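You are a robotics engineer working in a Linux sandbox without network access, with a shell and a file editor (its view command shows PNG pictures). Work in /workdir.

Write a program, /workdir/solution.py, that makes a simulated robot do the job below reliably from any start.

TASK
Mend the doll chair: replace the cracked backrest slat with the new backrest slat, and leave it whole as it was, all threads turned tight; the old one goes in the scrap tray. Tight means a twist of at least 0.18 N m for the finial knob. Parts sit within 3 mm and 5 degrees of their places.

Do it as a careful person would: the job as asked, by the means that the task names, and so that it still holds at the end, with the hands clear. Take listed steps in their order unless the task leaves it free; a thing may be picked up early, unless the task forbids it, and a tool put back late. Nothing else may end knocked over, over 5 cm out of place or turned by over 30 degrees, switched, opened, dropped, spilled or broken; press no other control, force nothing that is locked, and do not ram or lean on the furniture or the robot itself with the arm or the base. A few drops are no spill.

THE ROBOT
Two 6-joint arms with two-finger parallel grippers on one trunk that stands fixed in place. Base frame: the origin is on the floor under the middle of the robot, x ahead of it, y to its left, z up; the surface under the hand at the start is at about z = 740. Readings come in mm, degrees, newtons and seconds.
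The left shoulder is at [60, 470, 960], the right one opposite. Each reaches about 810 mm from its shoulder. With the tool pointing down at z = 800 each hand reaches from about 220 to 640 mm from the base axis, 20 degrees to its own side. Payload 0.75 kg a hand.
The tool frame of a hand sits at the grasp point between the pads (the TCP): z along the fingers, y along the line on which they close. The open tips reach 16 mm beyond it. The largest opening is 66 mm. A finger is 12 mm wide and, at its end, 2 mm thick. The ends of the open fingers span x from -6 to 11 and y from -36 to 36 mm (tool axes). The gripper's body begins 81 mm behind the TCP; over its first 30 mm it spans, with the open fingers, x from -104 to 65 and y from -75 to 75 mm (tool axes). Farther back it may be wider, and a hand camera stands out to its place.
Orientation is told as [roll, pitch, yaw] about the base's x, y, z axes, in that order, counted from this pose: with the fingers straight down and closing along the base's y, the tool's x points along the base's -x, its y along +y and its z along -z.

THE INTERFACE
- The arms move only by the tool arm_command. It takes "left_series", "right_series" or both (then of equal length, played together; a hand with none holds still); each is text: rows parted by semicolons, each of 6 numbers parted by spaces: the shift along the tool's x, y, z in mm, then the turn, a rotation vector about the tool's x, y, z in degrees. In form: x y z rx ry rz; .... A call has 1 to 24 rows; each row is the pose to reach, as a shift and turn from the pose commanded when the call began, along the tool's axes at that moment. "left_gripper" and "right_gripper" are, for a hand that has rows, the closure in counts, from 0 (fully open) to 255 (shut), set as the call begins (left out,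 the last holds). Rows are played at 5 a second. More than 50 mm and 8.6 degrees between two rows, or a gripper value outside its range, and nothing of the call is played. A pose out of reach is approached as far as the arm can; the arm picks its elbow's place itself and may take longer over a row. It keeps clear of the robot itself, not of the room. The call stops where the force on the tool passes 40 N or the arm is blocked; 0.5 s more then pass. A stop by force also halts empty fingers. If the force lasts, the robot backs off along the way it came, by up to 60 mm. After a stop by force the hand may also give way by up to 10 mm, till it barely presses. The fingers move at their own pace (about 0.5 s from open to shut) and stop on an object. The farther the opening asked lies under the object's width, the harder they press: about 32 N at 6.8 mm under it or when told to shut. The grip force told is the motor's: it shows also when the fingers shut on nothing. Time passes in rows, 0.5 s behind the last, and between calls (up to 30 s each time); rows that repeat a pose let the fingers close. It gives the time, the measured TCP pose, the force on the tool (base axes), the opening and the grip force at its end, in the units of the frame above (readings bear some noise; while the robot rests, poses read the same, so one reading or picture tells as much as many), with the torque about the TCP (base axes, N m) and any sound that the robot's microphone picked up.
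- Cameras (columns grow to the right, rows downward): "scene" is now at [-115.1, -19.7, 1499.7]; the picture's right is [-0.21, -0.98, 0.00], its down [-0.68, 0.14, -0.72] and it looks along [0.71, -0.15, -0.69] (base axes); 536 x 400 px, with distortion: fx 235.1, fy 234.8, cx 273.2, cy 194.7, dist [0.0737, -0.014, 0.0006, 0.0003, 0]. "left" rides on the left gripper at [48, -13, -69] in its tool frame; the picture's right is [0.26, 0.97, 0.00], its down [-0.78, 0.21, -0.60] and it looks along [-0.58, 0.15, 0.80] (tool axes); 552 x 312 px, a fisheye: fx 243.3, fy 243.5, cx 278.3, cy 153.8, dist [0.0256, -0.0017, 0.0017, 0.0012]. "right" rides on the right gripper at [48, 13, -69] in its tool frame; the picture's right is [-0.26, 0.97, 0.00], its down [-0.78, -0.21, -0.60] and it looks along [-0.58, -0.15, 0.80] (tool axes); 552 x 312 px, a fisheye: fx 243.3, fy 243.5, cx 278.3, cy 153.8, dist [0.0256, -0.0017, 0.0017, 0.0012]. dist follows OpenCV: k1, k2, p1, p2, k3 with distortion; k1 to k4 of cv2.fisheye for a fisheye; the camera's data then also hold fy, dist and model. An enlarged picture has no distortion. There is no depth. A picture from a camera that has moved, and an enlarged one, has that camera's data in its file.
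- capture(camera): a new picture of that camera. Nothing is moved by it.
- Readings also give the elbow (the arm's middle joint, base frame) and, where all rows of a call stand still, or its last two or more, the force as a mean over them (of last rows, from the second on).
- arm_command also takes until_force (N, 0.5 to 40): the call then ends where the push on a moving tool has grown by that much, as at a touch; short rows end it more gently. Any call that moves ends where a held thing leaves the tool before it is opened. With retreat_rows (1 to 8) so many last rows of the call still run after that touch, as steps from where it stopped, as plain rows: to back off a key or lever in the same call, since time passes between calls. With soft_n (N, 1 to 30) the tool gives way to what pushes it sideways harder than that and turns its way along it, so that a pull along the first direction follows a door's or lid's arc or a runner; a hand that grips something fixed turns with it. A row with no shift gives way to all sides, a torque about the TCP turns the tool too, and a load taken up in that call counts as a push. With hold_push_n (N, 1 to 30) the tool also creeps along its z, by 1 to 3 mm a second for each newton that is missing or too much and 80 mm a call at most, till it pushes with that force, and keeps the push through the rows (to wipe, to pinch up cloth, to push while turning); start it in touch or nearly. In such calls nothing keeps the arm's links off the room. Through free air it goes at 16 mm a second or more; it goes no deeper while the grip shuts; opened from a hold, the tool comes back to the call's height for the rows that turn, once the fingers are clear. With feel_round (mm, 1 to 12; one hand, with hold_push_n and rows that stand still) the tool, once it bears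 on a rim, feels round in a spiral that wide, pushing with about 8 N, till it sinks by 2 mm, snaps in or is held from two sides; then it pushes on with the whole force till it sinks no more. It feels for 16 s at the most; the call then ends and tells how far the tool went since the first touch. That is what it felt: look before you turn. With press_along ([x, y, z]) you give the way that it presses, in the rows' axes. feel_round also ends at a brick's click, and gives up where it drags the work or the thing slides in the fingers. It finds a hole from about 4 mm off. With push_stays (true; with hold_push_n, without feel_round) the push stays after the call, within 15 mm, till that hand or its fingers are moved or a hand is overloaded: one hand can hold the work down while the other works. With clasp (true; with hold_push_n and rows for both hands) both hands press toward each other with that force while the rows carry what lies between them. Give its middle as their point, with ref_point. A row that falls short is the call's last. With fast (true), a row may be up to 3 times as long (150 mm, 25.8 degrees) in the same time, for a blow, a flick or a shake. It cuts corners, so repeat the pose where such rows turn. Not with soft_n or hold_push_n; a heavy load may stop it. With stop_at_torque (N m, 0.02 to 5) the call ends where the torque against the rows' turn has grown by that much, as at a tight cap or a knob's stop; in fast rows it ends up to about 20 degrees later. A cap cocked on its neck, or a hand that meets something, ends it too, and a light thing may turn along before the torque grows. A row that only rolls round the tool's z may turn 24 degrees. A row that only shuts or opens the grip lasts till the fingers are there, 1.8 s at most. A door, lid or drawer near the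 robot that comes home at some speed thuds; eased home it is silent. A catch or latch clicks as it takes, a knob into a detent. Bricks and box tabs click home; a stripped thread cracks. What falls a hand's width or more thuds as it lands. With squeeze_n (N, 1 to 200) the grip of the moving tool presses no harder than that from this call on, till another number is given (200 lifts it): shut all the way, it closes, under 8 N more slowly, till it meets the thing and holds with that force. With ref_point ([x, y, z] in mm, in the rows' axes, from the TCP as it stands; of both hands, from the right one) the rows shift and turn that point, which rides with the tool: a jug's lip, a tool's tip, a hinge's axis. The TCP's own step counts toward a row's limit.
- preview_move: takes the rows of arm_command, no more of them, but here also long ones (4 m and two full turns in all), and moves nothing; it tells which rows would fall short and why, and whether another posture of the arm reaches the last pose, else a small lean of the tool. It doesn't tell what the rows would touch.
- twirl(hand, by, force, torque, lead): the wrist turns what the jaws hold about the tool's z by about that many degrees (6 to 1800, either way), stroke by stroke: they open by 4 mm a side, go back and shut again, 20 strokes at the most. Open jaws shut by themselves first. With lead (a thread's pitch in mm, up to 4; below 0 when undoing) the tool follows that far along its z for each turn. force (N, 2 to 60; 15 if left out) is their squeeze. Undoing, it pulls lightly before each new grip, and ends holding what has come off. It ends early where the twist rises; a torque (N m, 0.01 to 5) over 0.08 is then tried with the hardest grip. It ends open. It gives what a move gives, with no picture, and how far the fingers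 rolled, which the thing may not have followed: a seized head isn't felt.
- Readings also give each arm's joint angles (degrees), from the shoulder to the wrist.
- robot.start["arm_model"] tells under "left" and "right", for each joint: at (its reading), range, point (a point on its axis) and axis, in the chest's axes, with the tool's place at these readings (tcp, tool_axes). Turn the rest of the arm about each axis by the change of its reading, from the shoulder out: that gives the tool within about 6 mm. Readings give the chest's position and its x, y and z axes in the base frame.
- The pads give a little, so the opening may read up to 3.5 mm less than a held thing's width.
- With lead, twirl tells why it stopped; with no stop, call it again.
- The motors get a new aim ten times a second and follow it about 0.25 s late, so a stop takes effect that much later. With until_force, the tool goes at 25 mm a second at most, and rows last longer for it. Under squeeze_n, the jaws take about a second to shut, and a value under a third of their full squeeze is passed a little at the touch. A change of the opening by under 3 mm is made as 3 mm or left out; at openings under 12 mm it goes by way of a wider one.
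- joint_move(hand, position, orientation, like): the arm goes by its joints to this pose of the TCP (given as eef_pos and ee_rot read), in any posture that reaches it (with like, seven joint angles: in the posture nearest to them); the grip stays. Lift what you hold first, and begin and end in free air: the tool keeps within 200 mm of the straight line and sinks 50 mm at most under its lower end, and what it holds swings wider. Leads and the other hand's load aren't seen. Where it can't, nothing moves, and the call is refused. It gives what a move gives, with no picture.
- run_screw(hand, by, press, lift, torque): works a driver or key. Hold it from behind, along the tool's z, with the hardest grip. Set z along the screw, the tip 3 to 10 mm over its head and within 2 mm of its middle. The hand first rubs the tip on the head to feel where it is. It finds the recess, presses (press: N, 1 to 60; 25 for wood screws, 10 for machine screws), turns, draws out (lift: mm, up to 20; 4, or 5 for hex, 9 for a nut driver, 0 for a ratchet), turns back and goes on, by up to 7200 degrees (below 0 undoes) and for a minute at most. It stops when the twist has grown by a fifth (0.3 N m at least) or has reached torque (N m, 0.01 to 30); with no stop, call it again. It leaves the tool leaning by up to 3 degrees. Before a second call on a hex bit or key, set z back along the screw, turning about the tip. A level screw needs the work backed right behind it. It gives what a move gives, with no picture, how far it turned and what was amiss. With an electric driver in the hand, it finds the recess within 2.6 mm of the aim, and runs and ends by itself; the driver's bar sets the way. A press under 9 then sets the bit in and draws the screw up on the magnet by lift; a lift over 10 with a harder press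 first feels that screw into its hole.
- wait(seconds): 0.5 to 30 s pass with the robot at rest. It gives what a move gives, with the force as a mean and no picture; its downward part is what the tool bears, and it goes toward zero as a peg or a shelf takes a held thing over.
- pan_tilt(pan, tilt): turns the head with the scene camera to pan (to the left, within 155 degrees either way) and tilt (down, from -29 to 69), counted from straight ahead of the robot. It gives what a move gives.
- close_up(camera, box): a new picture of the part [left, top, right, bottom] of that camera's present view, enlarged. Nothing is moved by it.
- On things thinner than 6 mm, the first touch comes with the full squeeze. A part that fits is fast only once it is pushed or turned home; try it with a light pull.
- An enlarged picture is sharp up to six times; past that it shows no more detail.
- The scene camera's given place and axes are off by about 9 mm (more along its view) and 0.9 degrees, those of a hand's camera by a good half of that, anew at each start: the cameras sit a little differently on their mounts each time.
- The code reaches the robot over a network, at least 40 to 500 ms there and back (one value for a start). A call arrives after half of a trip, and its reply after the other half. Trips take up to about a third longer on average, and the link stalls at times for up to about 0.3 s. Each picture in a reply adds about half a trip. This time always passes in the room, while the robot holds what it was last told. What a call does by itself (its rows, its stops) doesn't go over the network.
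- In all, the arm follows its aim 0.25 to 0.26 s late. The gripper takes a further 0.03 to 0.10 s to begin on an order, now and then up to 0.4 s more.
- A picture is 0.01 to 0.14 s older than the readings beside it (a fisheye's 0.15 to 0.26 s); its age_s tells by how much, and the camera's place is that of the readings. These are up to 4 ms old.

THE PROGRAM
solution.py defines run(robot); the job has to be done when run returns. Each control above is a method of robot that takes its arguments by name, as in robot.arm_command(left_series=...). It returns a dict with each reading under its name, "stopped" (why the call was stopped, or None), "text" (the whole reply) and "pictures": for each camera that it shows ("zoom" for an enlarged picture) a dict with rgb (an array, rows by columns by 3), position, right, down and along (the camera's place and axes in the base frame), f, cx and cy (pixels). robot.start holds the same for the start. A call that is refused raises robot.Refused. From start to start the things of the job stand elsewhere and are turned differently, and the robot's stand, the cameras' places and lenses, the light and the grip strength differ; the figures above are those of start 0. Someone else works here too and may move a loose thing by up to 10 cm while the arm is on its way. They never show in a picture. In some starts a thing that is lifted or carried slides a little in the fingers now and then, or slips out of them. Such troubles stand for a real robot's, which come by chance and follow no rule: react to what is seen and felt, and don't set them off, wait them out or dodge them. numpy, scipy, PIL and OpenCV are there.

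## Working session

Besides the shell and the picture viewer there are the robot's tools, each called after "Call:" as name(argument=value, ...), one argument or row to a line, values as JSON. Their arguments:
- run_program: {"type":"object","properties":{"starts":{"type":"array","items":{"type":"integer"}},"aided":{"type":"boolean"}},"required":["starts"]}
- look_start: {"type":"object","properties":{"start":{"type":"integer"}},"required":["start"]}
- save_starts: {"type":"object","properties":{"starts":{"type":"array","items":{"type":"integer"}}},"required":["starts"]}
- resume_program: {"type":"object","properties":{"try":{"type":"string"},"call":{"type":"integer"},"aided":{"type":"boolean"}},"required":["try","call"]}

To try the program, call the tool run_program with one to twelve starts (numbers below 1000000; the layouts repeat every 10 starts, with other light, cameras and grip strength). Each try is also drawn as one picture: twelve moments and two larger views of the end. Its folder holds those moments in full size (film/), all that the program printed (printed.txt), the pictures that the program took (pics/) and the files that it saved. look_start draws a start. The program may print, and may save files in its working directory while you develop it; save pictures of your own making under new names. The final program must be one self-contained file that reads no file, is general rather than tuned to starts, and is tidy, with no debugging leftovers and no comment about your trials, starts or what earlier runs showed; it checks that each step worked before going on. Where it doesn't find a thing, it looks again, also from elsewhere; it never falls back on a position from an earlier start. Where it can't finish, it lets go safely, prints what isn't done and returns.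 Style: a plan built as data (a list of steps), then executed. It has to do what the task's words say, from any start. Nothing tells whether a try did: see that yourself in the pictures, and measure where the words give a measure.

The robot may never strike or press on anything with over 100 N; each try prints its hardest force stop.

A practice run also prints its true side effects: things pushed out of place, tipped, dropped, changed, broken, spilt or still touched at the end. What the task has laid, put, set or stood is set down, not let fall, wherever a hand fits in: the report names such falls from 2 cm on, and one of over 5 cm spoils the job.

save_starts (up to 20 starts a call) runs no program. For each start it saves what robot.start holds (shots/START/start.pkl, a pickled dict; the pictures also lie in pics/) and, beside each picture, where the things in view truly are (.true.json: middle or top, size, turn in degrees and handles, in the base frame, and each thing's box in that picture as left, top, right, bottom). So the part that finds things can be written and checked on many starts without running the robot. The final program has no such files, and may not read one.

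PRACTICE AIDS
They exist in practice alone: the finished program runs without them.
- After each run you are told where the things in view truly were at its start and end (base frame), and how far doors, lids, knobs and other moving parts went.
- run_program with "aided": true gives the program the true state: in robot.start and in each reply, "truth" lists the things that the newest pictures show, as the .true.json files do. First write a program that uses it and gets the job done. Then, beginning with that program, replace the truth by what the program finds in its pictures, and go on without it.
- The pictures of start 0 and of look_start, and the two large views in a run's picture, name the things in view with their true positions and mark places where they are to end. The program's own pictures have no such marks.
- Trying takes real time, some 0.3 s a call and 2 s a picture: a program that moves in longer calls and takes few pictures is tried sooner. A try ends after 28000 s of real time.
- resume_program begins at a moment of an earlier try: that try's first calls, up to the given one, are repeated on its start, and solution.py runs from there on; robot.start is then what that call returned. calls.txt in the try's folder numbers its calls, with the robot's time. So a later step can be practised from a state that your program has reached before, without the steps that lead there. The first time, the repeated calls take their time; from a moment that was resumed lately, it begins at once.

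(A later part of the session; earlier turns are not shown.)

```bash
cd /workdir; cat src/60_job*
```

```text
# ---------------------------------------------------------------- the steps of the job

KNOBS = {"left knob": -STUD_X, "right knob": STUD_X}
ASIDE = {"left": pose(DOWN, (300, 360, 1130)), "right": pose(DOWN, (370, -480, 1080))}
HEAD = (-20, 50)
WORK_AREA = np.array(list(product((230, 680), (-640, 100), (TABLE, TABLE + 200))))  # what the right arm reaches
MIDDLE = flat(430, -250, -90)
OVER_GRIP = 36.0  # with the tool this far over its grip, the fingertips clear any of the parts
SLIDES = [(0, 0, z, 0, turn, 0) for z, turn in ((0, 7), (0, -7), (-7, 0), (0, 16), (0, -16), (-7, 10), (-7, -10), (0, 28), (0, -28))]
RAISED = [(0, 0, z, 0, 0, 0) for z in (-5, 5, 12, 20)]

# The left camera faces the backrest from over the seat; the left fingers press on the seat. In the chair's frame.
WATCH = pose(rot((-121, 0, 0)), (0, -260, 300))
STEADY = pose(rz(90) @ rot((0, -40, 0)) @ rz(180) @ DOWN, (0, -112, 134))

TURN_HEIGHT = RAIL_TOP + 29  # of the tool, while it turns a knob
TURN_OPENING = 38
TIGHT, AIM_TORQUE = 0.27, 0.32  # readings, which include the wrist's friction, for a twist of at least 0.18 N m


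class Job(Bench):
    """Each step first looks how things stand, so that it can be taken up again after trouble."""

    def __init__(self, robot):
        super().__init__(robot)
        self.seats = {"cracked slat": shift(z=LOWER_SLOT), "sound slat": shift(z=UPPER_SLOT), "rail": shift(z=POST_TOP),
                      **{name: shift(x, 0, RAIL_TOP) for name, x in KNOBS.items()}}
        self.things["chair"] = Thing(CHAIR, "table", MIDDLE)
        for name, seat in self.seats.items():
            self.things[name] = Thing(KNOB if name in KNOBS else RAIL if name == "rail" else SLAT, "chair", seat)
        for name in KNOBS:
            self.things[name].at = self.seats[name] @ pose(rz(KNOB.period / 2))
        self.left_task, self.left_fix = None, EYE
        self.home = None
        self.to_park = []

    # ------------------------------------------------------------ finding things

    def overview(self):
        return self.shot("scene", WORK_AREA, 0)

    def vantage(self, T):
        """The tool pose from which the right camera has a free view of a thing gripped at T."""
        return self.right.overhead(T @ shift(x=60))

    def surroundings(self, name, radius):
        far = radius + self.things[name].shape.size[0] / 2
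        return self.where(name)[:3, 3] + list(product((-far, far), (-far, far), (0, 40)))

    def find(self, name):
        """Seeks a thing all over the table: with the head camera, then with the hand's from several places."""
        self.right.travel(ASIDE["right"])
        middle = self.standing(MIDDLE)
        if self.search(self.overview(), name, middle, 380):
            return
        for bearing, yaw in ((-5, 0), (20, 0), (40, 20), (40, 80), (15, -90)):
            place = self.right.shoulder + rz(bearing) @ (340, 0, TRAVEL - self.right.shoulder[2] + 20)
            self.right.travel(pose(rz(yaw) @ DOWN, place))
            ahead = self.standing(self.right.pose @ shift(x=-120))
            if self.search(self.shot("right", xf(ahead, list(product((-200, 200), (-250, 250), [0])))), name, ahead, 260):
                return
        raise Trouble(f"the {name} is nowhere to be seen")

    def sight(self, name, tool):
        """Looks from above for a thing on the table, and seeks it if it is gone. tool() tells where it is worked on."""
        for _ in range(2):
            self.right.travel(self.vantage(tool()))
            shot, last = self.shot("right", self.surroundings(name, 90)), self.standing(self.where(name))
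            if self.search(shot, name, last, 15, 15) or self.search(shot, name, last, 140):
                return
            self.find(name)
        raise Trouble(f"the hand's camera does not recognise the {name}")

    def take_stock(self):
        """Notes what has been moved on the table since it was last seen."""
        shot = self.overview()
        for name in self.resting_on("table"):
            last = self.standing(self.where(name))
            if name != "chair" and name not in KNOBS and not self.search(shot, name, last, 15, 10):
                self.search(shot, name, last, 140)

    def cameras(self):
        return ("right", "scene", "left") if self.left_task == "watch" else ("right", "scene")

    def measure(self, name, alternatives=()):
        """Measures the chair and a part on it or held over it. Returns the part's pose in the chair's frame."""
        points = np.vstack([xf(self.where("chair"), BACKREST), xf(self.where(name), self.things[name].shape.corners)])
        if not self.look(["chair", name], self.cameras(), points, alternatives):
            raise Trouble(f"the chair or the {name} is not where it should be")
        return inv(self.where("chair")) @ self.where(name)

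    def misplacement(self, name, at, seat):
        """How far the foot of a part lies across the chair, along it and above it from a seat, at worst."""
        half = self.things[name].shape.size[0] / 2 * (name not in KNOBS)
        ends = [(-half, 0, 0), (half, 0, 0)]
        miss = xf(at, ends) - xf(seat, ends)
        return np.abs(miss[:, 1]).max(), np.abs(miss[:, 0]).max(), miss[:, 2].max()

    # ------------------------------------------------------------ getting ready

    def survey(self):
        self.left.move(ASIDE["left"], opening=66)
        self.turn_head(*HEAD)
        self.find("chair")

    def learn_arm(self):
        """Looks at the chair from several sides, to learn how the right arm's readings err."""
        arm, sightings = self.right, []
        for aside, pitch, roll, opening in ((-45, 10, 0, 66), (-25, 25, 12, 50), (0, 30, -15, 50), (15, 10, 15, 50),
                                            (50, 20, -12, 66), (75, 10, 10, 40), (15, 15, -10, 66)):
            W = self.where("chair")
            for lean, far in product((0, 12), range(280, 420, 15)):
                R = rz(arm.bearing(W) + aside) @ rot((0, -pitch - lean, 0)) @ DOWN @ rot((roll, 0, 0))
                T = pose(R, xf(W, CHAIR_CENTRE) - R @ xf(arm.mount, far * unit(np.array([0, -0.15, 1]))))
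                if T[2, 3] > TRAVEL and arm.reaches(T):
                    arm.travel(T, opening)
                    sighting = self.sight_chair("right", 8)
                    if sighting:
                        sightings.append((*sighting, arm.q, arm.reading("opening")))
                    break
        if len(sightings) < 4:
            self.find("chair")
            raise Trouble("the hand's camera did not recognise the chair often enough")
        self.calibrate(sightings)

    def take_inventory(self):
        self.right.travel(ASIDE["right"], 66)
        self.align_head()
        self.home = self.where("chair")
        shot = self.shot("scene", xf(self.home, BACKREST))
        if self.darkness(shot, "sound slat") > self.darkness(shot, "cracked slat") + 0.05:
            self.seats["sound slat"], self.seats["cracked slat"] = shift(z=LOWER_SLOT), shift(z=UPPER_SLOT)
            for name in ("sound slat", "cracked slat"):
                self.things[name].at = self.seats[name]
        self.seats["new slat"] = self.seats["cracked slat"]
        for name, shape in (("tray", TRAY), ("new slat", SLAT)):
            self.things[name] = Thing(shape, "table", MIDDLE)
            self.find(name)
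        self.right.travel(ASIDE["right"])
        self.map_table(self.overview()[1])

    # ------------------------------------------------------------ the left hand

    def left_off_seat(self):
        if self.left_task == "steady":
            self.left.resync()
            self.left.move(shift(z=30) @ self.left.goal, shift(z=120) @ self.left.goal, step=20)
            self.left_task = None

    def left_aside(self):
        self.left_off_seat()
        self.left.move(shift(z=60) @ self.left.goal if self.left_task else ASIDE["left"], ASIDE["left"], opening=66)
        self.left_task = None

    def watch(self):
        """Brings the left camera in front of the backrest, and learns from the chair where it truly is."""
        if self.left_task == "watch":
            return
        arm = self.left
        self.left_off_seat()
        arm.move(inv(self.left_fix) @ self.where("chair") @ WATCH @ inv(arm.given_mount), opening=66)
        sighting = self.sight_chair("left", 12)
        if not sighting:
            raise Trouble("the left camera does not recognise the chair")
        C = self.where("chair") @ sighting[1]
        arm.mount, self.left_fix = inv(arm.pose) @ C, C @ inv(arm.pose @ arm.given_mount)
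        self.left_task = "watch"

    def steady(self):
        """Holds the chair down by its seat, so that it does not turn with a knob."""
        if self.left_task == "steady":
            return
        self.watch()
        arm, T = self.left, inv(self.left_fix) @ self.where("chair") @ STEADY
        self.left_task = "steady"
        arm.move(shift(z=95) @ T, T, step=25, opening=0)
        down = [float(v) for v in -arm.commanded[2, :3]]
        arm.send(np.zeros((12, 6)), hold_push_n=12, push_stays=True, press_along=down)

    # ------------------------------------------------------------ room for things

    def hand_room(self, G, obstacles):
        """The free space round the hand at G; negative where it does not fit or is out of reach."""
        if not self.right.reaches(G, shift(z=OVER_GRIP + 10) @ G):
            return -100.0
        points = xf(G, HAND.skin)
        return min(clearance(points, obstacles), self.margin("room", points) + 10)

    def best_turn(self, shape, T, obstacles):
        """Of the poses that look like T, the one at which the hand fits best, with the room that it has."""
        turns = sorted(np.arange(0, 360, shape.period), key=lambda turn: abs(wrap(turn)))
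        options = [(T @ pose(rz(turn))) for turn in turns]
        rooms = [min(self.hand_room(option @ shape.grip, obstacles), 20) for option in options]
        return options[int(np.argmax(rooms))], max(rooms)

    def parking(self, name):
        """A free spot for a part, far from the chair. The larger parts that are yet to come have first choice."""
        obstacles, chair = self.obstacles(self.others(name)), self.where("chair")[:2, 3]
        steps = np.arange(-520, 521, 15)
        spots = [self.right.shoulder[:2] + d for d in product(steps, steps) if 270 < np.hypot(*d) < 520]
        spots = sorted((spot for spot in spots if self.margin("table", spot[None]) > 25),
                       key=lambda spot: -np.linalg.norm(spot - chair))
        coming = [other for other in self.to_park if self.things[other].on == "chair" and other != name]
        for part in sorted([name] + coming, key=lambda other: -self.things[other].shape.size[0]):
            shape, best = self.things[part].shape, (-np.inf, None)
            for spot, yaw in product(spots, (180, 90, 270)):
                T = flat(*spot, yaw, self.floor)
                points = xf(T, shape.skin)
                room = min(self.margin("table", points) - 15, self.margin("room", xf(T @ shape.grip, HAND.skin)) - 10)
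                if room > best[0]:
                    room = min(room, clearance(points, obstacles) - 35)
                if room > best[0]:
                    best = max(best, (min(room, self.hand_room(T @ shape.grip, obstacles) - 20), T), key=lambda b: b[0])
                if best[0] >= 0:
                    break
            if part == name:
                if best[0] < -15:
                    raise Trouble(f"there is no room on the table for the {name}")
                return best[1]
            obstacles.append((shape, best[1]))

    def chair_room(self, T):
        points = xf(T, CHAIR.skin[CHAIR.skin[:, 2] < 60])
        return min(clearance(points, self.obstacles(self.others("chair"))), self.margin("table", points))

    def work_place(self):
        """A pose of the chair with both knobs in easy reach of the right hand and the seat toward the left one."""
        best = (-np.inf, None)
        for far, bearing, yaw in product((-15, 0, 15), (-5, 0, 5, 10), (-15, 0, 15)):
            x, y, _ = self.right.shoulder + rz(45 + bearing) @ (455 + far, 0, 0)
            T = flat(x, y, 165 + yaw, self.floor)
            chair = self.obstacles(self.with_riders("chair"), {"chair": T})
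            rooms = [self.best_turn(SLAT, self.where(name), chair)[1] for name in ("new slat", "tray")]
            score = min(self.chair_room(T), *rooms) - 0.1 * abs(far) - 0.5 * abs(bearing) - 0.2 * abs(yaw)
            tops = [T @ shift(x, 0, 280) @ KNOB.grip for x in KNOBS.values()]
            if score > best[0] and self.right.reaches(*tops) and self.left.reaches(T @ STEADY, T @ WATCH @ inv(self.left.mount)):
                best = (score, T)
        if best[1] is None:
            raise Trouble("there is no place at which both hands reach the chair")
        return best[1]

    def route(self, goal, grip):
        """A pose by way of which the chair's legs pass the things on the table and its rim."""
        start, best = self.where("chair"), (np.inf, None)
        for part, turned, x, y in product((0.5, 1), (0.2, 0.5, 0.8), (0, 30, 60), (-30, 0, 30)):
            via = pose(between(start, goal, turned)[:3, :3], between(start, goal, part)[:3, 3] + (x, y, 0))
            way = [between(A, B, u) for A, B in ((start, via), (via, goal)) for u in np.linspace(0.15, 1, 6)]
            cost = sum(max(0, 20 - self.chair_room(T)) ** 2 for T in way) + gap(start, via)[0] + gap(via, goal)[0]
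            if cost < best[0] and self.right.reaches(*[shift(z=32) @ T @ grip for T in way]):
                best = (cost, via)
        if best[1] is None:
            raise Trouble("the chair cannot be carried within the arm's reach")
        return best[1]

    # ------------------------------------------------------------ taking and leaving

    def key_points(self, name, G):
        """The ends of a thing that is gripped with the tool at G, in the tool's frame."""
        half = self.things[name].shape.size[0] / 2
        return xf(inv(G), [(-half, 0, 0), (half, 0, 0)] if name != "chair" else [(-60, 0, 230), (60, 0, 230)])

    def enclose(self, name, grip):
        """Brings the open fingers round a thing. grip() tells the tool's pose in the thing's frame."""
        arm, thing = self.right, self.things[name]
        arm.travel(shift(z=OVER_GRIP + 4) @ self.where(name) @ grip(), thing.shape.width + 18)
        if thing.on == "chair":
            self.measure(name, RAISED)
        elif name == "chair":
            self.measure("rail")
        elif not self.look([name], ["right"], xf(self.where(name), thing.shape.corners)):
            raise Trouble(f"the {name} is not where it was seen")
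        G = self.upright(name) @ grip()
        arm.settle(shift(z=OVER_GRIP) @ G, self.key_points(name, grip()), 1.2)
        arm.sink(G, 4)

    def upright(self, name):
        """A thing's pose without the slight lean that measuring gives it."""
        T = self.where(name)
        return flat(T[0, 3], T[1, 3], yaw_of(T), T[2, 3])

    def holds(self, name):
        return abs(self.right.reading("opening") - self.things[name].shape.width) < 4.5

    def close_on(self, name):
        self.right.grip(0)
        if not self.holds(name):
            raise Trouble(f"the fingers did not close on the {name}")

    def release(self, name, on, T):
        """Opens, and rises till the fingers are clear."""
        arm = self.right
        arm.grip(self.things[name].shape.width + 18)
        self.note(name, on, T)
        arm.move(shift(z=OVER_GRIP + 8) @ arm.goal, step=8)

    def pick(self, name):
        """Takes a part off the chair or the table."""
        arm, thing = self.right, self.things[name]
        if thing.on == "hand":
            return
        if thing.on == "chair":
            self.watch()
        else:
            def tool():
                thing.at, _ = self.best_turn(thing.shape, self.upright(name), self.obstacles(self.others(name)))
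                return thing.at @ thing.shape.grip

            self.sight(name, tool)
            tool()
        self.enclose(name, lambda: thing.shape.grip)
        self.close_on(name)
        self.lift(name)

    def lift(self, name):
        """Raises the gripped part, and makes sure that the chair has not come along."""
        arm, thing = self.right, self.things[name]
        was, gripped = (thing.on, thing.at), arm.goal
        rise = 25 if thing.on == "table" else max(STUD_TIP + 16 - thing.at[2, 3], 22)
        self.note(name, "hand", self.where(name))
        thing.at[1, 3] = 0
        arm.move(shift(z=rise) @ gripped, step=4)
        if was[0] == "chair":
            try:
                free = self.measure(name, SLIDES)[2, 3] > STUD_TIP + 2
            except Trouble:
                free = self.look(["chair"], ["scene"], xf(self.where("chair"), CHAIR.corners)) and name not in KNOBS
            if not free:
                arm.move(gripped, step=4)
                thing.on, thing.at = was
                raise Trouble(f"the {name} does not come off")

    def lay(self, name, T):
        """Sets the held part down at T."""
        arm, thing = self.right, self.things[name]
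        arm.travel(shift(z=45) @ T @ thing.shape.grip)
        if not self.holds(name):
            raise Trouble(f"the {name} has left the fingers")
        self.look([name], ["right", "scene"], xf(self.where(name), thing.shape.corners), SLIDES)
        G = T @ inv(thing.at)
        arm.settle(shift(z=10) @ G, self.key_points(name, inv(thing.at)), 2.5)
        arm.sink(shift(z=-2) @ G, 2)
        self.release(name, "table", T)
        if not self.look([name], ["right"], xf(T, thing.shape.corners)):
            raise Trouble(f"the {name} does not stand where it was set down")

    # ------------------------------------------------------------ taking the chair apart

    def carry_chair(self, goal):
        arm, start = self.right, self.where("chair")
        if gap(start, goal)[0] < 15 and gap(start, goal)[1] < 8:
            return
        for pitch in (6, 12, 18):
            grip = CHAIR.grip @ pose(rot((0, -pitch, 0)))
            elbows = [arm.angles(shift(z=OVER_GRIP + 4) @ T @ grip) for T in (start, goal)]
            if all(q is not None and q[2] > 40 for q in elbows):
                break
        via = self.route(goal, grip)
        self.enclose("chair", lambda: grip)
        self.close_on("chair")
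        self.note("chair", "hand", self.where("chair"))
        arm.move(shift(z=30) @ arm.goal, step=6)
        arm.move(shift(z=30) @ via @ grip, shift(z=30) @ goal @ grip, step=12, turn=5)
        arm.move(goal @ grip, step=4)
        self.release("chair", "table", self.standing(self.where("chair")))
        self.measure("rail")

    def bring_chair(self):
        self.carry_chair(self.work_place())

    def grip_knob(self, name):
        """Brings the open fingers round a knob on its stud, square to two of its flats."""
        thing = self.things[name]

        def grip():
            square = np.round(-yaw_of(thing.at) / KNOB.period) * KNOB.period
            return pose(rz(square) @ KNOB.grip[:3, :3], (0, 0, TURN_HEIGHT - thing.at[2, 3]))

        self.enclose(name, grip)

    def stroke(self, way, most, step=FAST_ROLL, **options):
        """Takes a new grip on the knob, as far back as the wrist goes, and turns it by at most so many degrees.
        Returns how far it turned, and why it stopped."""
        arm = self.right
        back = KNOB.period * np.floor((arm.limits[5, 1] - 6 + way * arm.q[5]) / KNOB.period)
        if arm.roll(-way * back, wait=2, opening=TURN_OPENING):
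            raise Trouble("the open hand was stopped at the knob")
        before = arm.q[5]
        room = KNOB.period * np.floor((arm.limits[5, 1] - 6 - way * before) / KNOB.period)
        why = arm.roll(way * min(room, most), step, wait=3, opening=0, **options)
        if not 20 < arm.reading("opening") < 32:
            raise Trouble("the fingers have lost the knob")
        return way * (arm.q[5] - before), why

    def note_knob(self, name, height):
        """Notes that a knob has turned with the fingers, and how high it has come."""
        turn = yaw_of(inv(self.where("chair")) @ self.right.pose @ inv(KNOB.grip))
        self.things[name].at = pose(rz(turn), (KNOBS[name], 0, height))

    def unscrew(self, name):
        """Ends with the knob lifted off its stud."""
        if self.things[name].on != "chair":
            return
        self.steady()
        self.grip_knob(name)
        left = 360 * ((RAIL_TOP + THREAD - self.things[name].at[2, 3]) / PITCH + 1)
        while left > 20:
            turned, why = self.stroke(-1, max(left, 90))
            if why:
                raise Trouble(f"turning the {name} was stopped: {why}")
            left -= turned
        self.note_knob(name, RAIL_TOP + THREAD)
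        self.lift(name)

    def park(self, name):
        if self.things[name].on == "table":
            return self.sight(name, lambda: self.where(name) @ self.things[name].shape.grip)
        self.pick(name)
        self.right.travel(ASIDE["right"])
        self.take_stock()
        self.lay(name, self.parking(name))

    def scrap(self, name):
        def place():
            return self.best_turn(SLAT, self.standing(self.where("tray"), TRAY_FLOOR), self.obstacles(self.with_riders("chair")))[0]

        self.pick(name)
        self.sight("tray", lambda: place() @ SLAT.grip)
        self.lay(name, place())

    # ------------------------------------------------------------ putting it together

    def mount(self, name):
        """Lowers a part into its grooves or onto its studs; a knob's thread is also started."""
        arm, thing = self.right, self.things[name]
        self.watch()
        rest = self.seats[name] @ shift(z=THREAD * (name in KNOBS))
        if thing.on != "chair":
            self.pick(name)
            self.enter(name, rest)
            seated = self.where("chair") @ rest @ pose(thing.shape.grip[:3, :3], inv(thing.at)[:3, 3])
            if name in KNOBS:
                arm.roll(KNOB.period * np.floor((arm.limits[5, 1] - 6 - arm.q[5]) / KNOB.period), 12)
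                self.stroke(1, 360)
                rest = inv(self.where("chair")) @ flat(*xf(self.where("chair"), rest[:3, 3])[:2], yaw_of(arm.pose @ inv(KNOB.grip)), self.floor + rest[2, 3] - 1)
            else:
                arm.sink(shift(z=-2) @ seated, 4)
            self.release(name, "chair", self.where("chair") @ rest)
        across, along, above = self.misplacement(name, self.measure(name, RAISED), rest)
        if max(across, along) > 2.5 or above > 1.5 + (name in KNOBS):
            raise Trouble(f"the {name} is not seated")

    def enter(self, name, rest):
        """Aligns the held part over its seat by eye, and sinks it till it has entered."""
        arm, thing = self.right, self.things[name]
        mouth = POST_TOP if thing.shape is SLAT else STUD_TIP

        def level(height):
            return shift(z=height - rest[2, 3]) @ rest

        def tool(height):
            return self.where("chair") @ level(height) @ inv(thing.at)

        arm.travel(self.where("chair") @ level(STUD_TIP + 26) @ thing.shape.grip)
        self.measure(name, SLIDES)
        for _ in range(3):
            arm.settle(tool(STUD_TIP + 7), self.key_points(name, inv(thing.at)), 0.6)
            across, along, _ = self.misplacement(name, self.measure(name, SLIDES), rest)
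            if across < 0.9 and along < (1.8 if thing.shape is SLAT else 0.9):
                break
        arm.sink(tool(max(mouth - 9, rest[2, 3] - 2)), 2 if mouth == STUD_TIP else 3)
        across, _, above = self.misplacement(name, self.measure(name, SLIDES), level(mouth))
        if across > 2.5 or above > -1:
            raise Trouble(f"the {name} did not enter")

    def tighten(self, name):
        arm, thing = self.right, self.things[name]
        quick = 360 * ((thing.at[2, 3] - RAIL_TOP) / PITCH - 0.8)
        self.steady()
        self.grip_knob(name)
        turned, twist = 0.0, 0.0
        while twist < 0.12:
            if turned > max(quick, 0) + 1000:
                raise Trouble(f"the {name} turns without getting tight")
            fast = quick - turned > 45
            most = KNOB.period * np.floor((quick - turned) / KNOB.period) if fast else 360
            turned += self.stroke(1, most, FAST_ROLL if fast else 8, stop_at_torque=0.1)[0]
            twist = abs(arm.reading("torque")[2])
        for _ in range(25):
            if twist >= AIM_TORQUE or arm.reading("opening") > KNOB.width + 3:
                break
            if arm.q[5] > arm.limits[5, 1] - 12:
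                self.stroke(1, 3, 3)
            arm.roll(3)
            twist = max(twist, abs(arm.reading("torque")[2]))
        self.note_knob(name, RAIL_TOP)
        self.release(name, "chair", self.where(name))
        self.watch()
        above = self.misplacement(name, self.measure(name, RAISED), self.seats[name])[2]
        if twist < TIGHT or above > 1.2:
            raise Trouble(f"the {name} is not tight")

    def return_chair(self):
        self.left_aside()
        self.right.travel(ASIDE["right"])
        self.take_stock()
        places = [shift(x, y) @ self.home for x, y in product((0, -15, 15), repeat=2)]
        self.carry_chair(max(places, key=lambda T: min(self.chair_room(T), 5) - 0.01 * gap(T, self.home)[0]))

    def clear_hands(self):
        self.left_aside()
        self.right.travel(ASIDE["right"], 66)

    # ------------------------------------------------------------ trouble

    def recover(self):
        """Gets the right hand into free air, with the part if it still has one."""
        arm = self.right
        arm.resync()
        for name in self.resting_on("hand"):
            if name == "chair" or not self.holds(name):
                self.note(name, "table", self.standing(self.where(name)))
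        if not self.resting_on("hand"):
            arm.grip(min(arm.reading("opening") + 18, 66))
        arm.move(arm.overhead(arm.goal), step=8)
```

```bash
cd /workdir; cat src/70_plan*; cat dev/dbg.py dev/watch.py
```

```text
# ---------------------------------------------------------------- the plan
# A step is what it does in words, the Job's method that does it, and that method's arguments.

PREPARATION = [("find the chair", Job.survey),
               ("learn how the right arm's readings err", Job.learn_arm),
               ("find the cracked slat, the new slat and the scrap tray", Job.take_inventory)]


def repair_plan(parts):
    """The steps of the repair; `parts` are those that lie over the cracked slat, from the top down."""
    plan = [("turn the chair toward both hands", Job.bring_chair)]
    for part in parts:
        if part in KNOBS:
            plan.append((f"unscrew the {part}", Job.unscrew, part))
        plan.append((f"lay the {part} aside", Job.park, part))
    plan += [("put the cracked slat in the scrap tray", Job.scrap, "cracked slat"),
             ("fit the new slat", Job.mount, "new slat")]
    for part in reversed(parts):
        plan.append((f"put the {part} back", Job.mount, part))
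        if part in KNOBS:
            plan.append((f"tighten the {part}", Job.tighten, part))
    return plan + [("put the chair back where it stood", Job.return_chair), ("clear the hands", Job.clear_hands)]


def execute(job, plan, attempts=4):
    """Returns the steps that are left undone."""
    for index, (words, method, *arguments) in enumerate(plan):
        for _ in range(attempts):
            try:
                method(job, *arguments)
                print("done:", words)
                break
            except (Trouble, job.robot.Refused) as trouble:
                print(f"trouble with '{words}': {trouble}")
                job.recover()
        else:
            return plan[index:]
    return []


def run(robot):
    job = Job(robot)
    undone = execute(job, PREPARATION)
    if not undone:
        job.to_park = [*KNOBS, "rail", "sound slat"]
        undone = execute(job, repair_plan(job.to_park))
    for words, *_ in undone:
        print("not done:", words)
import pickle, time
from PIL import Image
np.set_printoptions(precision=2, suppress=True, linewidth=160)
def draw(pic, C, scene, names, k=1):
    im = cv2.resize(pic['rgb'], None, fx=k, fy=k, interpolation=cv2.INTER_CUBIC) if k != 1 else pic['rgb'].copy()
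    im = np.ascontiguousarray(im)
    for n in names:
        L = Outline(pic, C, scene, n, 4.0 / k)
        if not len(L.P): continue
        L.seek(3); good = (np.abs(L.miss(C, scene)) < 1.2) & (L.trust > .2)
        for u, g in zip(L.uv, good):
            u = np.round((u + 0.5) * k - 0.5).astype(int); im[u[1]:u[1]+2, u[0]:u[0]+2] = (0, 255, 0) if g else (255, 0, 255)
    return im
def truth(r, name):
    t = r['truth']; t = t['things'] if isinstance(t, dict) else t
    return [x for x in t if x['name'] == name]
def slim(p): return {k: v for k, v in p.items() if isinstance(k, str) and k not in ('features', 'colour')}
def sheet(rows,name):
    R=[]
    for r in rows:
        h=max(i.shape[0] for i in r); R.append(np.hstack([np.pad(i,((0,h-i.shape[0]),(0,4),(0,0))) for i in r]))
    w=max(i.shape[1] for i in R); Image.fromarray(np.vstack([np.pad(i,((0,4),(0,w-i.shape[1]),(0,0))) for i in R])).save(name)


# ======== development wrapper: logs, overlays, snapshots, resume
import os, sys, traceback
class Tape:
    def __init__(s, robot, n=0): s.r, s.n, s.start, s.log = robot, n, robot.start, []; s.Refused = robot.Refused; s.t = 0; s.truth = None
    def __getattr__(s, name):
        if name.startswith('__'): raise AttributeError(name)
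        def call(**kw):
            r = getattr(s.r, name)(**kw); s.n += 1; s.t = r.get('time', s.t); s.truth = r.get('truth', s.truth)
            s.log.append((s.n, name, kw, {k: v for k, v in r.items() if k not in ('pictures', 'text')}))
            extra = r.get('text', '').split('head pan')[-1][22:].strip() if name == 'arm_command' else ''
            if r.get('stopped') or extra: print('   [call', s.n, 't', s.t, 'STOP' if r.get('stopped') else '', r.get('stopped') or '', extra.replace('\n', ' | ')[:160], ']')
            return r
        return call
_cnt = [0]; _last = {}
_fit = Bench.fit
def fit_(self, shots, names, first=None, *a, **k):
    at, f = _fit(self, shots, names, first, *a, **k)
    sc = min(f.agreement(n) for n in names)
    if sc >= _last.get('score', -1): _last.update(score=sc, shots=shots, names=names, at=at, fit=f)
    return at, f
Bench.fit = fit_
def _report(self, tag, ok, before, force=False):
    if 'fit' not in _last: print('   ', tag, ok, 'no guesses'); return
    shots, names, at, f = (_last[k] for k in ('shots', 'names', 'at', 'fit'))
    about = xf(self.where(names[0], at), self.things[names[0]].shape.middle); sc = {**self.scene(at), **self.hands()}
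    _cnt[0] += 1; cams = f.x.reshape(-1, 6)[len(names):]
    ims = [cv2.resize(draw(p, orbit(C, v, about), sc, names), None, fx=.8, fy=.8, interpolation=cv2.INTER_AREA) for (_, p, C), v in zip(shots, cams)]
    Image.fromarray(np.hstack([np.pad(i, ((0, max(j.shape[0] for j in ims) - i.shape[0]), (0, 2), (0, 0))) for i in ims])).save(f'v{_cnt[0]:03d}.jpg', quality=88)
    if not ok or KEEP: pickle.dump((snap(self), [(c, slim(p), C) for c, p, C in shots], names, before), open(f'v{_cnt[0]:03d}.pkl', 'wb'))
    s = f'    v{_cnt[0]:03d} c{self.robot.n} t{self.robot.t:.0f} {tag} {"ok" if ok else "FAIL"}'
    for n in names:
        s += f' | {n} ' + ','.join(f'{c[0]}{t[0]:.0f}/{t[1]:.0f}' for (i, m), t in f.tally.items() if m == n for c in [shots[i][0]]) + f' d{six(inv(before[n]) @ at[n]).round(1)}'
    if len(names) > 1: s += f' rel{six(inv(self.where("chair", at)) @ self.where(names[-1], at)).round(1)}'
    print(s.replace('  ', ' ').replace('[ ', '['))
_look, _search = Bench.look, Bench.search
def look_(self, names, *a, **k):
    _last.clear(); before = {n: self.things[n].at for n in names}; ok = _look(self, names, *a, **k); _report(self, 'look', ok, before); return ok
def search_(self, shot, name, near, radius, *a, **k):
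    _last.clear(); before = {name: self.things[name].at}; ok = _search(self, shot, name, near, radius, *a, **k)
    if not ok or radius > 20 or shot[0] != 'scene': _report(self, f'search{radius}', ok, before)
    return ok
Bench.look, Bench.search = look_, search_
_sight = Bench.sight_chair
def sight_(self, camera, doubt):
    r = _sight(self, camera, doubt); print('    sight', camera, r and round(r[2].agreement(), 2)); return r
Bench.sight_chair = sight_
_cal = Bench.calibrate
def cal_(self, s):
    _cal(self, s); a = self.right
    print('    cal', a.offsets, six(inv(a.given_mount) @ a.mount), 'floor', round(self.floor, 1), 'res', np.array([gap(self.where('chair'), a.chain(q + a.offsets)[0] @ a.mount @ inv(C) @ shift(*CHAIR_CENTRE) @ shift(*-CHAIR_CENTRE))[1] for _, C, _, q, _ in s]))
Bench.calibrate = cal_
_settle, _sink, _roll, _play = Arm.settle, Arm.sink, Arm.roll, Arm.play
def werr(a): return np.r_[a.pose[:3, 3] - a.goal[:3, 3], rotvec(a.pose[:3, :3] @ a.goal[:3, :3].T)].round(1)
def settle_(self, T, *a):
    n = self.robot.n; _settle(self, T, *a); print('     settle', self.robot.n - n, werr(self), end=';')
def sink_(self, *a):
    _sink(self, *a); print('     sink', werr(self), 'F', self.reading('ft_force'))
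def roll_(self, by, *a, **k):
    r = _roll(self, by, *a, **k)
    if k.get('opening') == 0 or abs(by) < 5: print(f'   r{by:.0f}:q{self.q[5]:.0f},T{self.reading("torque")[2]},o{self.reading("opening")}', end='')
    return r
Arm.settle, Arm.sink, Arm.roll = settle_, sink_, roll_
SHAPES = dict(CHAIR=CHAIR, RAIL=RAIL, SLAT=SLAT, KNOB=KNOB, TRAY=TRAY)
def snap(job):
    def arm(a): return {k: ({x: y for x, y in v.items() if x != 'pictures'} if k == 'reply' else slim(v) if k == 'lens' else v) for k, v in vars(a).items() if k != 'robot'}
    st = {k: v for k, v in vars(job).items() if k not in ('robot', 'left', 'right', 'things')}
    st['lenses'] = {k: slim(v) for k, v in job.lenses.items()}
    st['arms'] = arm(job.left), arm(job.right); st['n'] = job.robot.n
    st['things'] = {n: ([k for k, s in SHAPES.items() if s is t.shape][0], t.on, t.at, {k: v for k, v in vars(t).items() if k not in ('shape', 'on', 'at')}) for n, t in job.things.items()}
    return st
def unsnap(st, robot):
    job = Job.__new__(Job); st = dict(st); job.robot = robot; robot.n = st.pop('n'); arms = []
    for d in st.pop('arms'):
        a = Arm.__new__(Arm); a.__dict__.update(d); a.robot = robot; arms.append(a)
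        if np.allclose(a.lead, SAG): a.lead = SAG
    job.left, job.right = arms; job.things = {}
    for n, (s, on, at, more) in st.pop('things').items(): job.things[n] = Thing(SHAPES[s], on, at); job.things[n].__dict__.update(more)
    job.__dict__.update(st); return job
_execute, _run = execute, run
_k = [0]
def execute(job, plan, *a):
    def wrapped(method):
        def f(job, *args):
            method(job, *args); _k[0] += 1
            pickle.dump(snap(job), open(f'step{_k[0]:02d}.pkl', 'wb')); print(f'\n== step {_k[0]} call {job.robot.n} t {job.robot.t:.0f} real {time.time() - T0:.0f}', end=' ')
            if _k[0] == STOP: raise SystemExit
        return f
    return _execute(job, [(w, wrapped(m), *r) for w, m, *r in plan], *a)
T0 = time.time()
def run(robot):
    tape = Tape(robot)
    try:
        if not RESUME: return _run(tape)
        job = unsnap(pickle.load(open(f'/workdir/runs/{RESUME[0]}/step{RESUME[1]:02d}.pkl', 'rb')), tape); _k[0] = RESUME[1]
        job.to_park = [*KNOBS, "rail", "sound slat"]
        print('left undone', [w for w, *_ in execute(job, (PREPARATION + repair_plan(job.to_park))[RESUME[1]:])])
    except SystemExit: pass
    except Exception: traceback.print_exc(file=sys.stdout)
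    finally: pickle.dump(tape.log, open('log.pkl', 'wb'))
```

```bash
cd /workdir/runs/024_start8; ls | head -100 | tr '\n' ' '; grep -v "stops so far" printed.txt | cut -c1-260 | tail -120
```

```text
calls.txt film film.png log.pkl pics printed.txt solution.py step05.pkl step06.pkl step07.pkl step08.pkl step09.pkl step10.pkl step11.pkl step12.pkl v001.jpg v001.pkl v002.jpg v002.pkl v003.jpg v003.pkl v004.jpg v004.pkl v005.jpg v005.pkl v006.jpg v006.pkl v007.jpg v007.pkl v008.jpg v008.pkl v009.jpg v009.pkl v010.jpg v010.pkl v011.jpg v011.pkl v012.jpg v012.pkl v013.jpg v013.pkl v014.jpg v014.pkl v015.jpg v015.pkl v016.jpg v016.pkl v017.jpg v017.pkl v018.jpg v018.pkl v019.jpg v019.pkl v020.jpg v020.pkl v021.jpg v021.pkl v022.jpg v022.pkl v023.jpg v023.pkl v024.jpg v024.pkl v025.jpg v025.pkl v026.jpg v026.pkl v027.jpg v027.pkl v028.jpg v028.pkl v029.jpg v029.pkl v030.jpg v030.pkl v031.jpg v031.pkl v032.jpg v032.pkl v033.jpg v033.pkl v034.jpg v034.pkl v035.jpg v035.pkl v036.jpg v036.pkl v037.jpg v037.pkl v038.jpg v038.pkl     sight left 0.92
  v001 c52 t83 look ok | chair r17/17,s134/148 d[-0.1 0.5 -0.8 0.  0. -0.1] | left knob r48/66,s29/30 d[-0.8 0.1 1. -0.3 -0.3 -0.1] rel[-75.7 -0.2 242.  -0.2 -0.3 22.4]
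     settle 4 [-0.4  0.4 -0.2  0.1  0.1  0.1];     sink [-0.7  0.5 -1.3  0.1  0.1  0.1] F [6.2, 4.2, 1.6]
   r-315:q-147,T-0.09,o24.8   r-315:q-147,T-0.09,o24.8   r-315:q-148,T-0.03,o24.8   r-315:q-147,T-0.04,o24.8   r-315:q-147,T-0.05,o24.8   r-315:q-147,T-0.05,o24.8   r-271:q-103,T-0.09,o24.5  v002 c74 t153 look ok | chair r98/105,s119/159 d[0.4 6.5 4.2 1.4 -0. 
trouble with 'unscrew the left knob': the left knob does not come off
  v003 c82 t165 look ok | chair r42/49,s128/131 d[-2.7 0. -2.7 -1.  0.  1.5] | left knob r59/63,s27/28 d[0.6  0.2  0.  0.1  0.5 -17.9] rel[-75.7  0. 247.  -0.6  0.2 138.5]
     settle 5 [-0.2 -0.5 -1.8 -0.3 -0.1 -0.1];     sink [ 0.7  1.   0.5 -0.1 -0.1 -0.1] F [6.5, 4.0, 2.1]
   r-270:q-130,T-0.06,o24.8   r-90:q50,T-0.01,o24.8  v004 c95 t195 look ok | chair r21/21,s124/129 d[1.2 -0.6 -0.4 -0.3 -0. -0.4] | left knob r47/64,s14/15 d[0.4 -0.1 0.1 -0.5 -1.4 -2.1] rel[-69.  -7.5 263.4 -0.1 -1.8  2.2]

== step 5 call 95 t 195 real 282 done: unscrew the left knob
    search15 False no guesses
  v005 c98 t199 search140 ok | tray s54/65 d[-1.5 1.1 0.4 0.  0.2 0.3]
  v006 c103 t206 look ok | left knob r46/67,s26/26 d[-0.1 0.1 0.2 0.2 0.4 0.6]
     settle 4 [ 0.8  0.7  0.2  0.  -0.1  0.1];     sink [ 0.5  0.9  1.7  0.  -0.2  0.1] F [0.5, -0.4, 3.7]
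  v007 c111 t222 look ok | left knob r69/77 d[-1.5 0.8 -0.4 0. -0.1 0.2]

== step 6 call 111 t 222 real 340 done: lay the left knob aside
  v008 c117 t230 look ok | chair r61/65,s115/118 d[1.5 -0.3 0.1 -0. -0.3 0. ] | right knob r70/74,s22/23 d[0.1 -0.4 0.7 0.1 0. -0. ] rel[75.3 -0.4 241.7  0.1  0.1 22.5]
     settle 4 [ 0.5 -0.7  0.3 -0.1  0.   0.1];     sink [0.5 1.3 0.3 0.  0.  0.2] F [0.6, 0.4, 1.1]
   r-270:q-133,T-0.06,o24.8   r-270:q-133,T-0.07,o24.8   r-270:q-133,T-0.06,o24.8   r-270:q-133,T-0.05,o24.8   r-270:q-133,T-0.07,o23.4   r-270:q-132,T-0.09,o23.0   r-270:q-133,T-0.05,o23.0   r-270:q-133,T-0.1,o22.7   r-128:q9,T-0.08,o22.7  v009 c143 t310 look

== step 7 call 143 t 310 real 559 done: unscrew the right knob
    search15 False no guesses
  v010 c146 t314 search140 ok | tray s52/65 d[0.3 -0.2 -0.1 -0.  0.1 -0.2]
  v011 c150 t321 look ok | right knob r46/54,s14/14 d[-0. -0.  0.3 0.3 0.1 0.5]
     settle 5 [-1.1  1.7 -1.7  0.1  0.3  0. ];     sink [-1.6  1.7  1.7  0.1  0.4  0.1] F [-2.7, -0.7, 5.3]
  v012 c159 t340 look ok | right knob r71/75 d[1.7 1.7 -0.4 0.1 -0.2 1.4]

== step 8 call 159 t 340 real 640 done: lay the right knob aside
    sight left 0.94
  v013 c168 t352 look ok | chair r20/21,s128/136,l87/87 d[0.9 -0.7 1. -0. -0.  0.4] | rail r113/136,s38/45,l137/148 d[-0.1 0.1 -0.8 -0.8 0.2 -0.1] rel[0.  0. 221.2  0.1 -0.  -0.1]
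     settle 2 [-0.   0.5  1.   0.3 -0.   0.2];     sink [ 0.4  1.4  1.   0.3 -0.   0.1] F [0.7, 0.0, 1.5]
  v014 c176 t365 look ok | chair r0/1,s140/141,l104/104 d[0.7 -0.1 0.  0. -0.1 0. ] | rail r155/158,s27/29,l155/164 d[-0.  0.1 -0.  0.2 -0.1 0.2] rel[6.5 -3.4 252.8  0.8 -0.5  0.9]
    search15 False no guesses
  v015 c179 t370 search140 ok | tray s58/65 d[-0.2 0.2 0.1 0. -0.1 0. ]
  v016 c183 t377 look ok | rail r159/159,s123/129 d[0.5 -0.2 0.2 -0.6 0.  0. ]
     settle 6 [ 0.7  6.1 -0.6  0.2  0.   0.8];     sink [ 2.9  5.8  7.8  0.  -0.6  0.3] F [-0.3, 6.0, 4.5]
  v017 c193 t397 look ok | rail r184/184 d[5.6 -3.3 -0.5 -0.  0.  0.2]

== step 9 call 193 t 397 real 735 done: lay the rail aside
  v018 c199 t404 look ok | chair r36/39,s159/166,l102/103 d[-0.7 -1.3 -0.4 -0.1 0.2 0.1] | sound slat r60/65,s28/44,l80/84 d[0.9 -0.3 0.2 0.3 -0.  0. ] rel[0.9 -0.3 174.2  0.3 -0.  0. ]
     settle 3 [-0.4 -0.1 -0.6 -0.2  0.  -0.2];     sink [-0.8  1.3  0.5 -0.2 -0.1 -0.1] F [1.8, 0.6, 1.7]
  v019 c209 t423 look ok | chair r17/17,s168/172,l113/120 d[1.4 -0.8 0.  0.1 0.1 -0.1] | sound slat r51/52,s22/42,l103/147 d[1.  0.4 0.2 0.8 0.2 -0.2] rel[5.  -3.4 257.7  0.8 -0.5  0.8]
    search15 False no guesses
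  v020 c212 t427 search140 ok | tray s57/65 d[0.5 -0.1 -0. -0. -0.1 0.1]
  v021 c217 t434 look ok | sound slat r74/76,s92/93 d[-0.4 -0.3 0.9 -0.2 -0.3 0.1]
     settle 3 [ 0.3  1.1 -0.8  0.4  0.  -0.1];     sink [0.6 1.6 1.9 0.3 0.  0. ] F [-2.3, 0.5, 14.0]
  v022 c224 t447 look ok | sound slat r145/152 d[-1.8 0.6 -0.7 0.1 -0.4 -0.1]

== step 10 call 224 t 447 real 813 done: lay the sound slat aside
  v023 c231 t456 look ok | chair r48/59,s148/155,l120/126 d[0.9 -0.9 0.2 -0. -0.1 -0.2] | cracked slat r76/108,s10/19,l70/82 d[1.1 1. -0.2 2.3 -0.1 -0.1] rel[1.1  1. 127.8  2.3 -0.1 -0.1]
     settle 5 [ 0.5 -0.4 -0.5 -0.1 -0.  -0.1];     sink [ 0.5  0.2  1.3 -0.  -0.  -0. ] F [1.7, 0.6, 2.4]
  v024 c243 t482 look FAIL | chair r19/19,s167/173,l143/147 d[3.6 -0.3 -0.7 0.  0.1 -0. ] | cracked slat r66/78,s24/55,l73/146 d[0.5 0.1 0.1 -1.7 0.3 -0.2] rel[4.1 -2.6 254.8  0.8 -0.5  0.7]
  v025 c244 t482 look ok | chair s180/187 d[1.3 -0.9 -0.4 -0.  0.1 -0.1]
  v026 c248 t491 search15 ok | tray r43/49 d[0.1 1.1 -0.  0. -0.3 -0. ]
  v027 c252 t495 look ok | cracked slat r61/76,s41/55 d[2.2 -0.  0.8 -2. -1.4 -0.5]
     settle 3 [-1.5  0.  -2.   0.1  0.3  0.1];     sink [-0.3  1.   1.6  0.1 -0.1  0.2] F [0.5, -0.4, 7.7]
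  v028 c259 t509 look ok | cracked slat r132/143 d[-1.6 1.5 -0.4 -0.1 -0.3 0.5]

== step 11 call 259 t 509 real 905 done: put the cracked slat in the scrap tray
  v029 c262 t514 search15 ok | new slat r63/65 d[-1.2 -1.1 0.3 -0. -0. -0.1]
  v030 c265 t518 look ok | new slat r147/152 d[-0.4 -0.1 -0.3 0.1 -0.4 -0.1]
     settle 4 [ 0.4 -0.7  0.8  0.   0.2  0.2];     sink [1.9 0.7 0.2 0.1 0.2 0.1] F [1.5, 0.1, 1.2]
  v031 c279 t542 look ok | chair r23/23,s170/177,l142/146 d[3.5 0.6 -0.7 0.1 -0.2 0.2] | new slat r75/77,s45/60,l108/138 d[2.4 -0. -1.5 -0.8 0.6 0.2] rel[8.2 -6. 268.1 -0.4  0.1  1.3]
     settle 6 [ 0.1  1.1  1.   0.3 -0.1  0.2];  v032 c288 t557 look ok | chair r28/30,s166/180,l145/147 d[-0.5 -0.5 0.5 -0.  0.  0.1] | new slat r77/79,s42/57,l103/146 d[-0.3 0.1 0.2 0.2 -0.2 -0.2] rel[0.3 -0.7 256.6 -0.1 -0.2 -0.1]
     sink [ 0.2  0.7  8.3  0.5 -0.3 -0.1] F [0.3, -0.6, 12.5]
  v033 c292 t562 look ok | chair r10/13,s166/170,l142/142 d[-0.9 0.2 -0.1 -0.1 0. -0.3] | new slat r80/83,s44/53,l108/142 d[-0.6 0.1 0.4 0.2 0.3 0.1] rel[0.1 -1.6 220.7 -0.3  0.3  0.3]
trouble with 'fit the new slat': the new slat did not enter
  v034 c298 t567 look ok | chair r21/21,s171/178,l144/147 d[0.3 -0.6 0.4 0. -0.  0.2] | new slat r76/78,s39/52,l102/145 d[-0.  0.  0.6 0.3 0.1 0.1] rel[3.6 -0.8 259.4  1.3 -0.2  0.3]
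     settle 6 [-0.4  0.5  0.3  0.  -0.   0. ];  v035 c307 t582 look ok | chair r28/28,s167/179,l141/146 d[0.4 0.2 0.4 0. -0.1 0.1] | new slat r76/79,s41/54,l103/145 d[0.3 -0.1 -0.1 -0.2 -0.1 -0.1] rel[0.7 -0.7 255.8 -0.3 -0.  -0.2]
     settle 5 [ 0.9 -0.5  0.9  0.1 -0.2  0.2];  v036 c315 t596 look ok | chair r31/31,s173/181,l141/147 d[-0.6 0.1 -0.2 -0.  0.1 -0.1] | new slat r75/78,s43/53,l100/145 d[-0.3 -0.  0. -0.  0.1 -0. ] rel[-1.2 -0.1 257.1 -0.2  0.2  0.2]
     sink [ 0.1  0.5  1.  -0.   0.1 -0.1] F [0.5, 0.1, 1.6]
  v037 c319 t600 look ok | chair r9/13,s167/171,l134/134 d[0.5 0.1 -0.3 -0.  0.1 -0.2] | new slat r80/82,s37/47,l103/132 d[0.2 -0. -0.4 -0.2 0.2 -0.1] rel[-0.4 -0.6 212.9 -0.2  0.1 -0. ]
     sink [ 1.1  1.1  2.1  0.2  0.2 -0. ] F [0.1, -1.5, 9.0]
  v038 c325 t610 look ok | chair r37/43,s153/158,l113/120 d[-1.5 -0.6 0.3 0.  0. -0.1] | new slat r104/111,s17/26,l76/83 d[-0.5 -0.5 0.1 -0. -0.1 -0. ] rel[-0.5 -0.5 128.1 -0.  -0.1 -0. ]

== step 12 call 325 t 610 real 1066 done: fit the new slat
trouble with 'put the sound slat back': the right arm was stopped: stopped in row 15 (right hand): the force on the tool passed its limit at 44 N (the readings are from after the stop); the commanded pose is now the measured one
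trouble with 'put the sound slat back': the right arm was stopped: stopped in row 4 (right hand): the force on the tool passed its limit at 47 N (the readings are from after the stop); the commanded pose is now the measured one
trouble with 'put the sound slat back': the right arm was stopped: stopped in row 4 (right hand): the force on the tool passed its limit at 44 N (the readings are from after the stop); the commanded pose is now the measured one
trouble with 'put the sound slat back': the right arm was stopped: stopped in row 4 (right hand): the force on the tool passed its limit at 45 N (the readings are from after the stop); the commanded pose is now the measured one
left undone ['put the sound slat back', 'put the rail back', 'put the right knob back', 'tighten the right knob', 'put the left knob back', 'tighten the left knob', 'put the chair back where it stood', 'clear the hands']
```

```bash
cd /workdir/runs/024_start8; sed -n 320,340p calls.txt | cut -c1-300; ls film
```

```text
320 605.7 s arm_command
321 607.9 s arm_command
322 610.1 s arm_command
323 610.1 s close_up
324 610.2 s close_up
325 610.3 s close_up
326 612.3 s arm_command
327 613.9 s arm_command
328 617.3 s arm_command
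329 618.5 s arm_command
330 619.6 s arm_command
331 620.9 s arm_command
332 622.2 s arm_command
333 623.4 s arm_command
334 624.6 s arm_command
335 625.7 s arm_command
336 626.9 s arm_command
337 628.1 s arm_command
338 629.3 s arm_command
339 630.5 s arm_command
00_68s.png
01_89s.png
02_119s.png
03_143s.png
04_170s.png
05_213s.png
06_254s.png
07_319s.png
08_377s.png
09_445s.png
10_549s.png
11_630s.png
```

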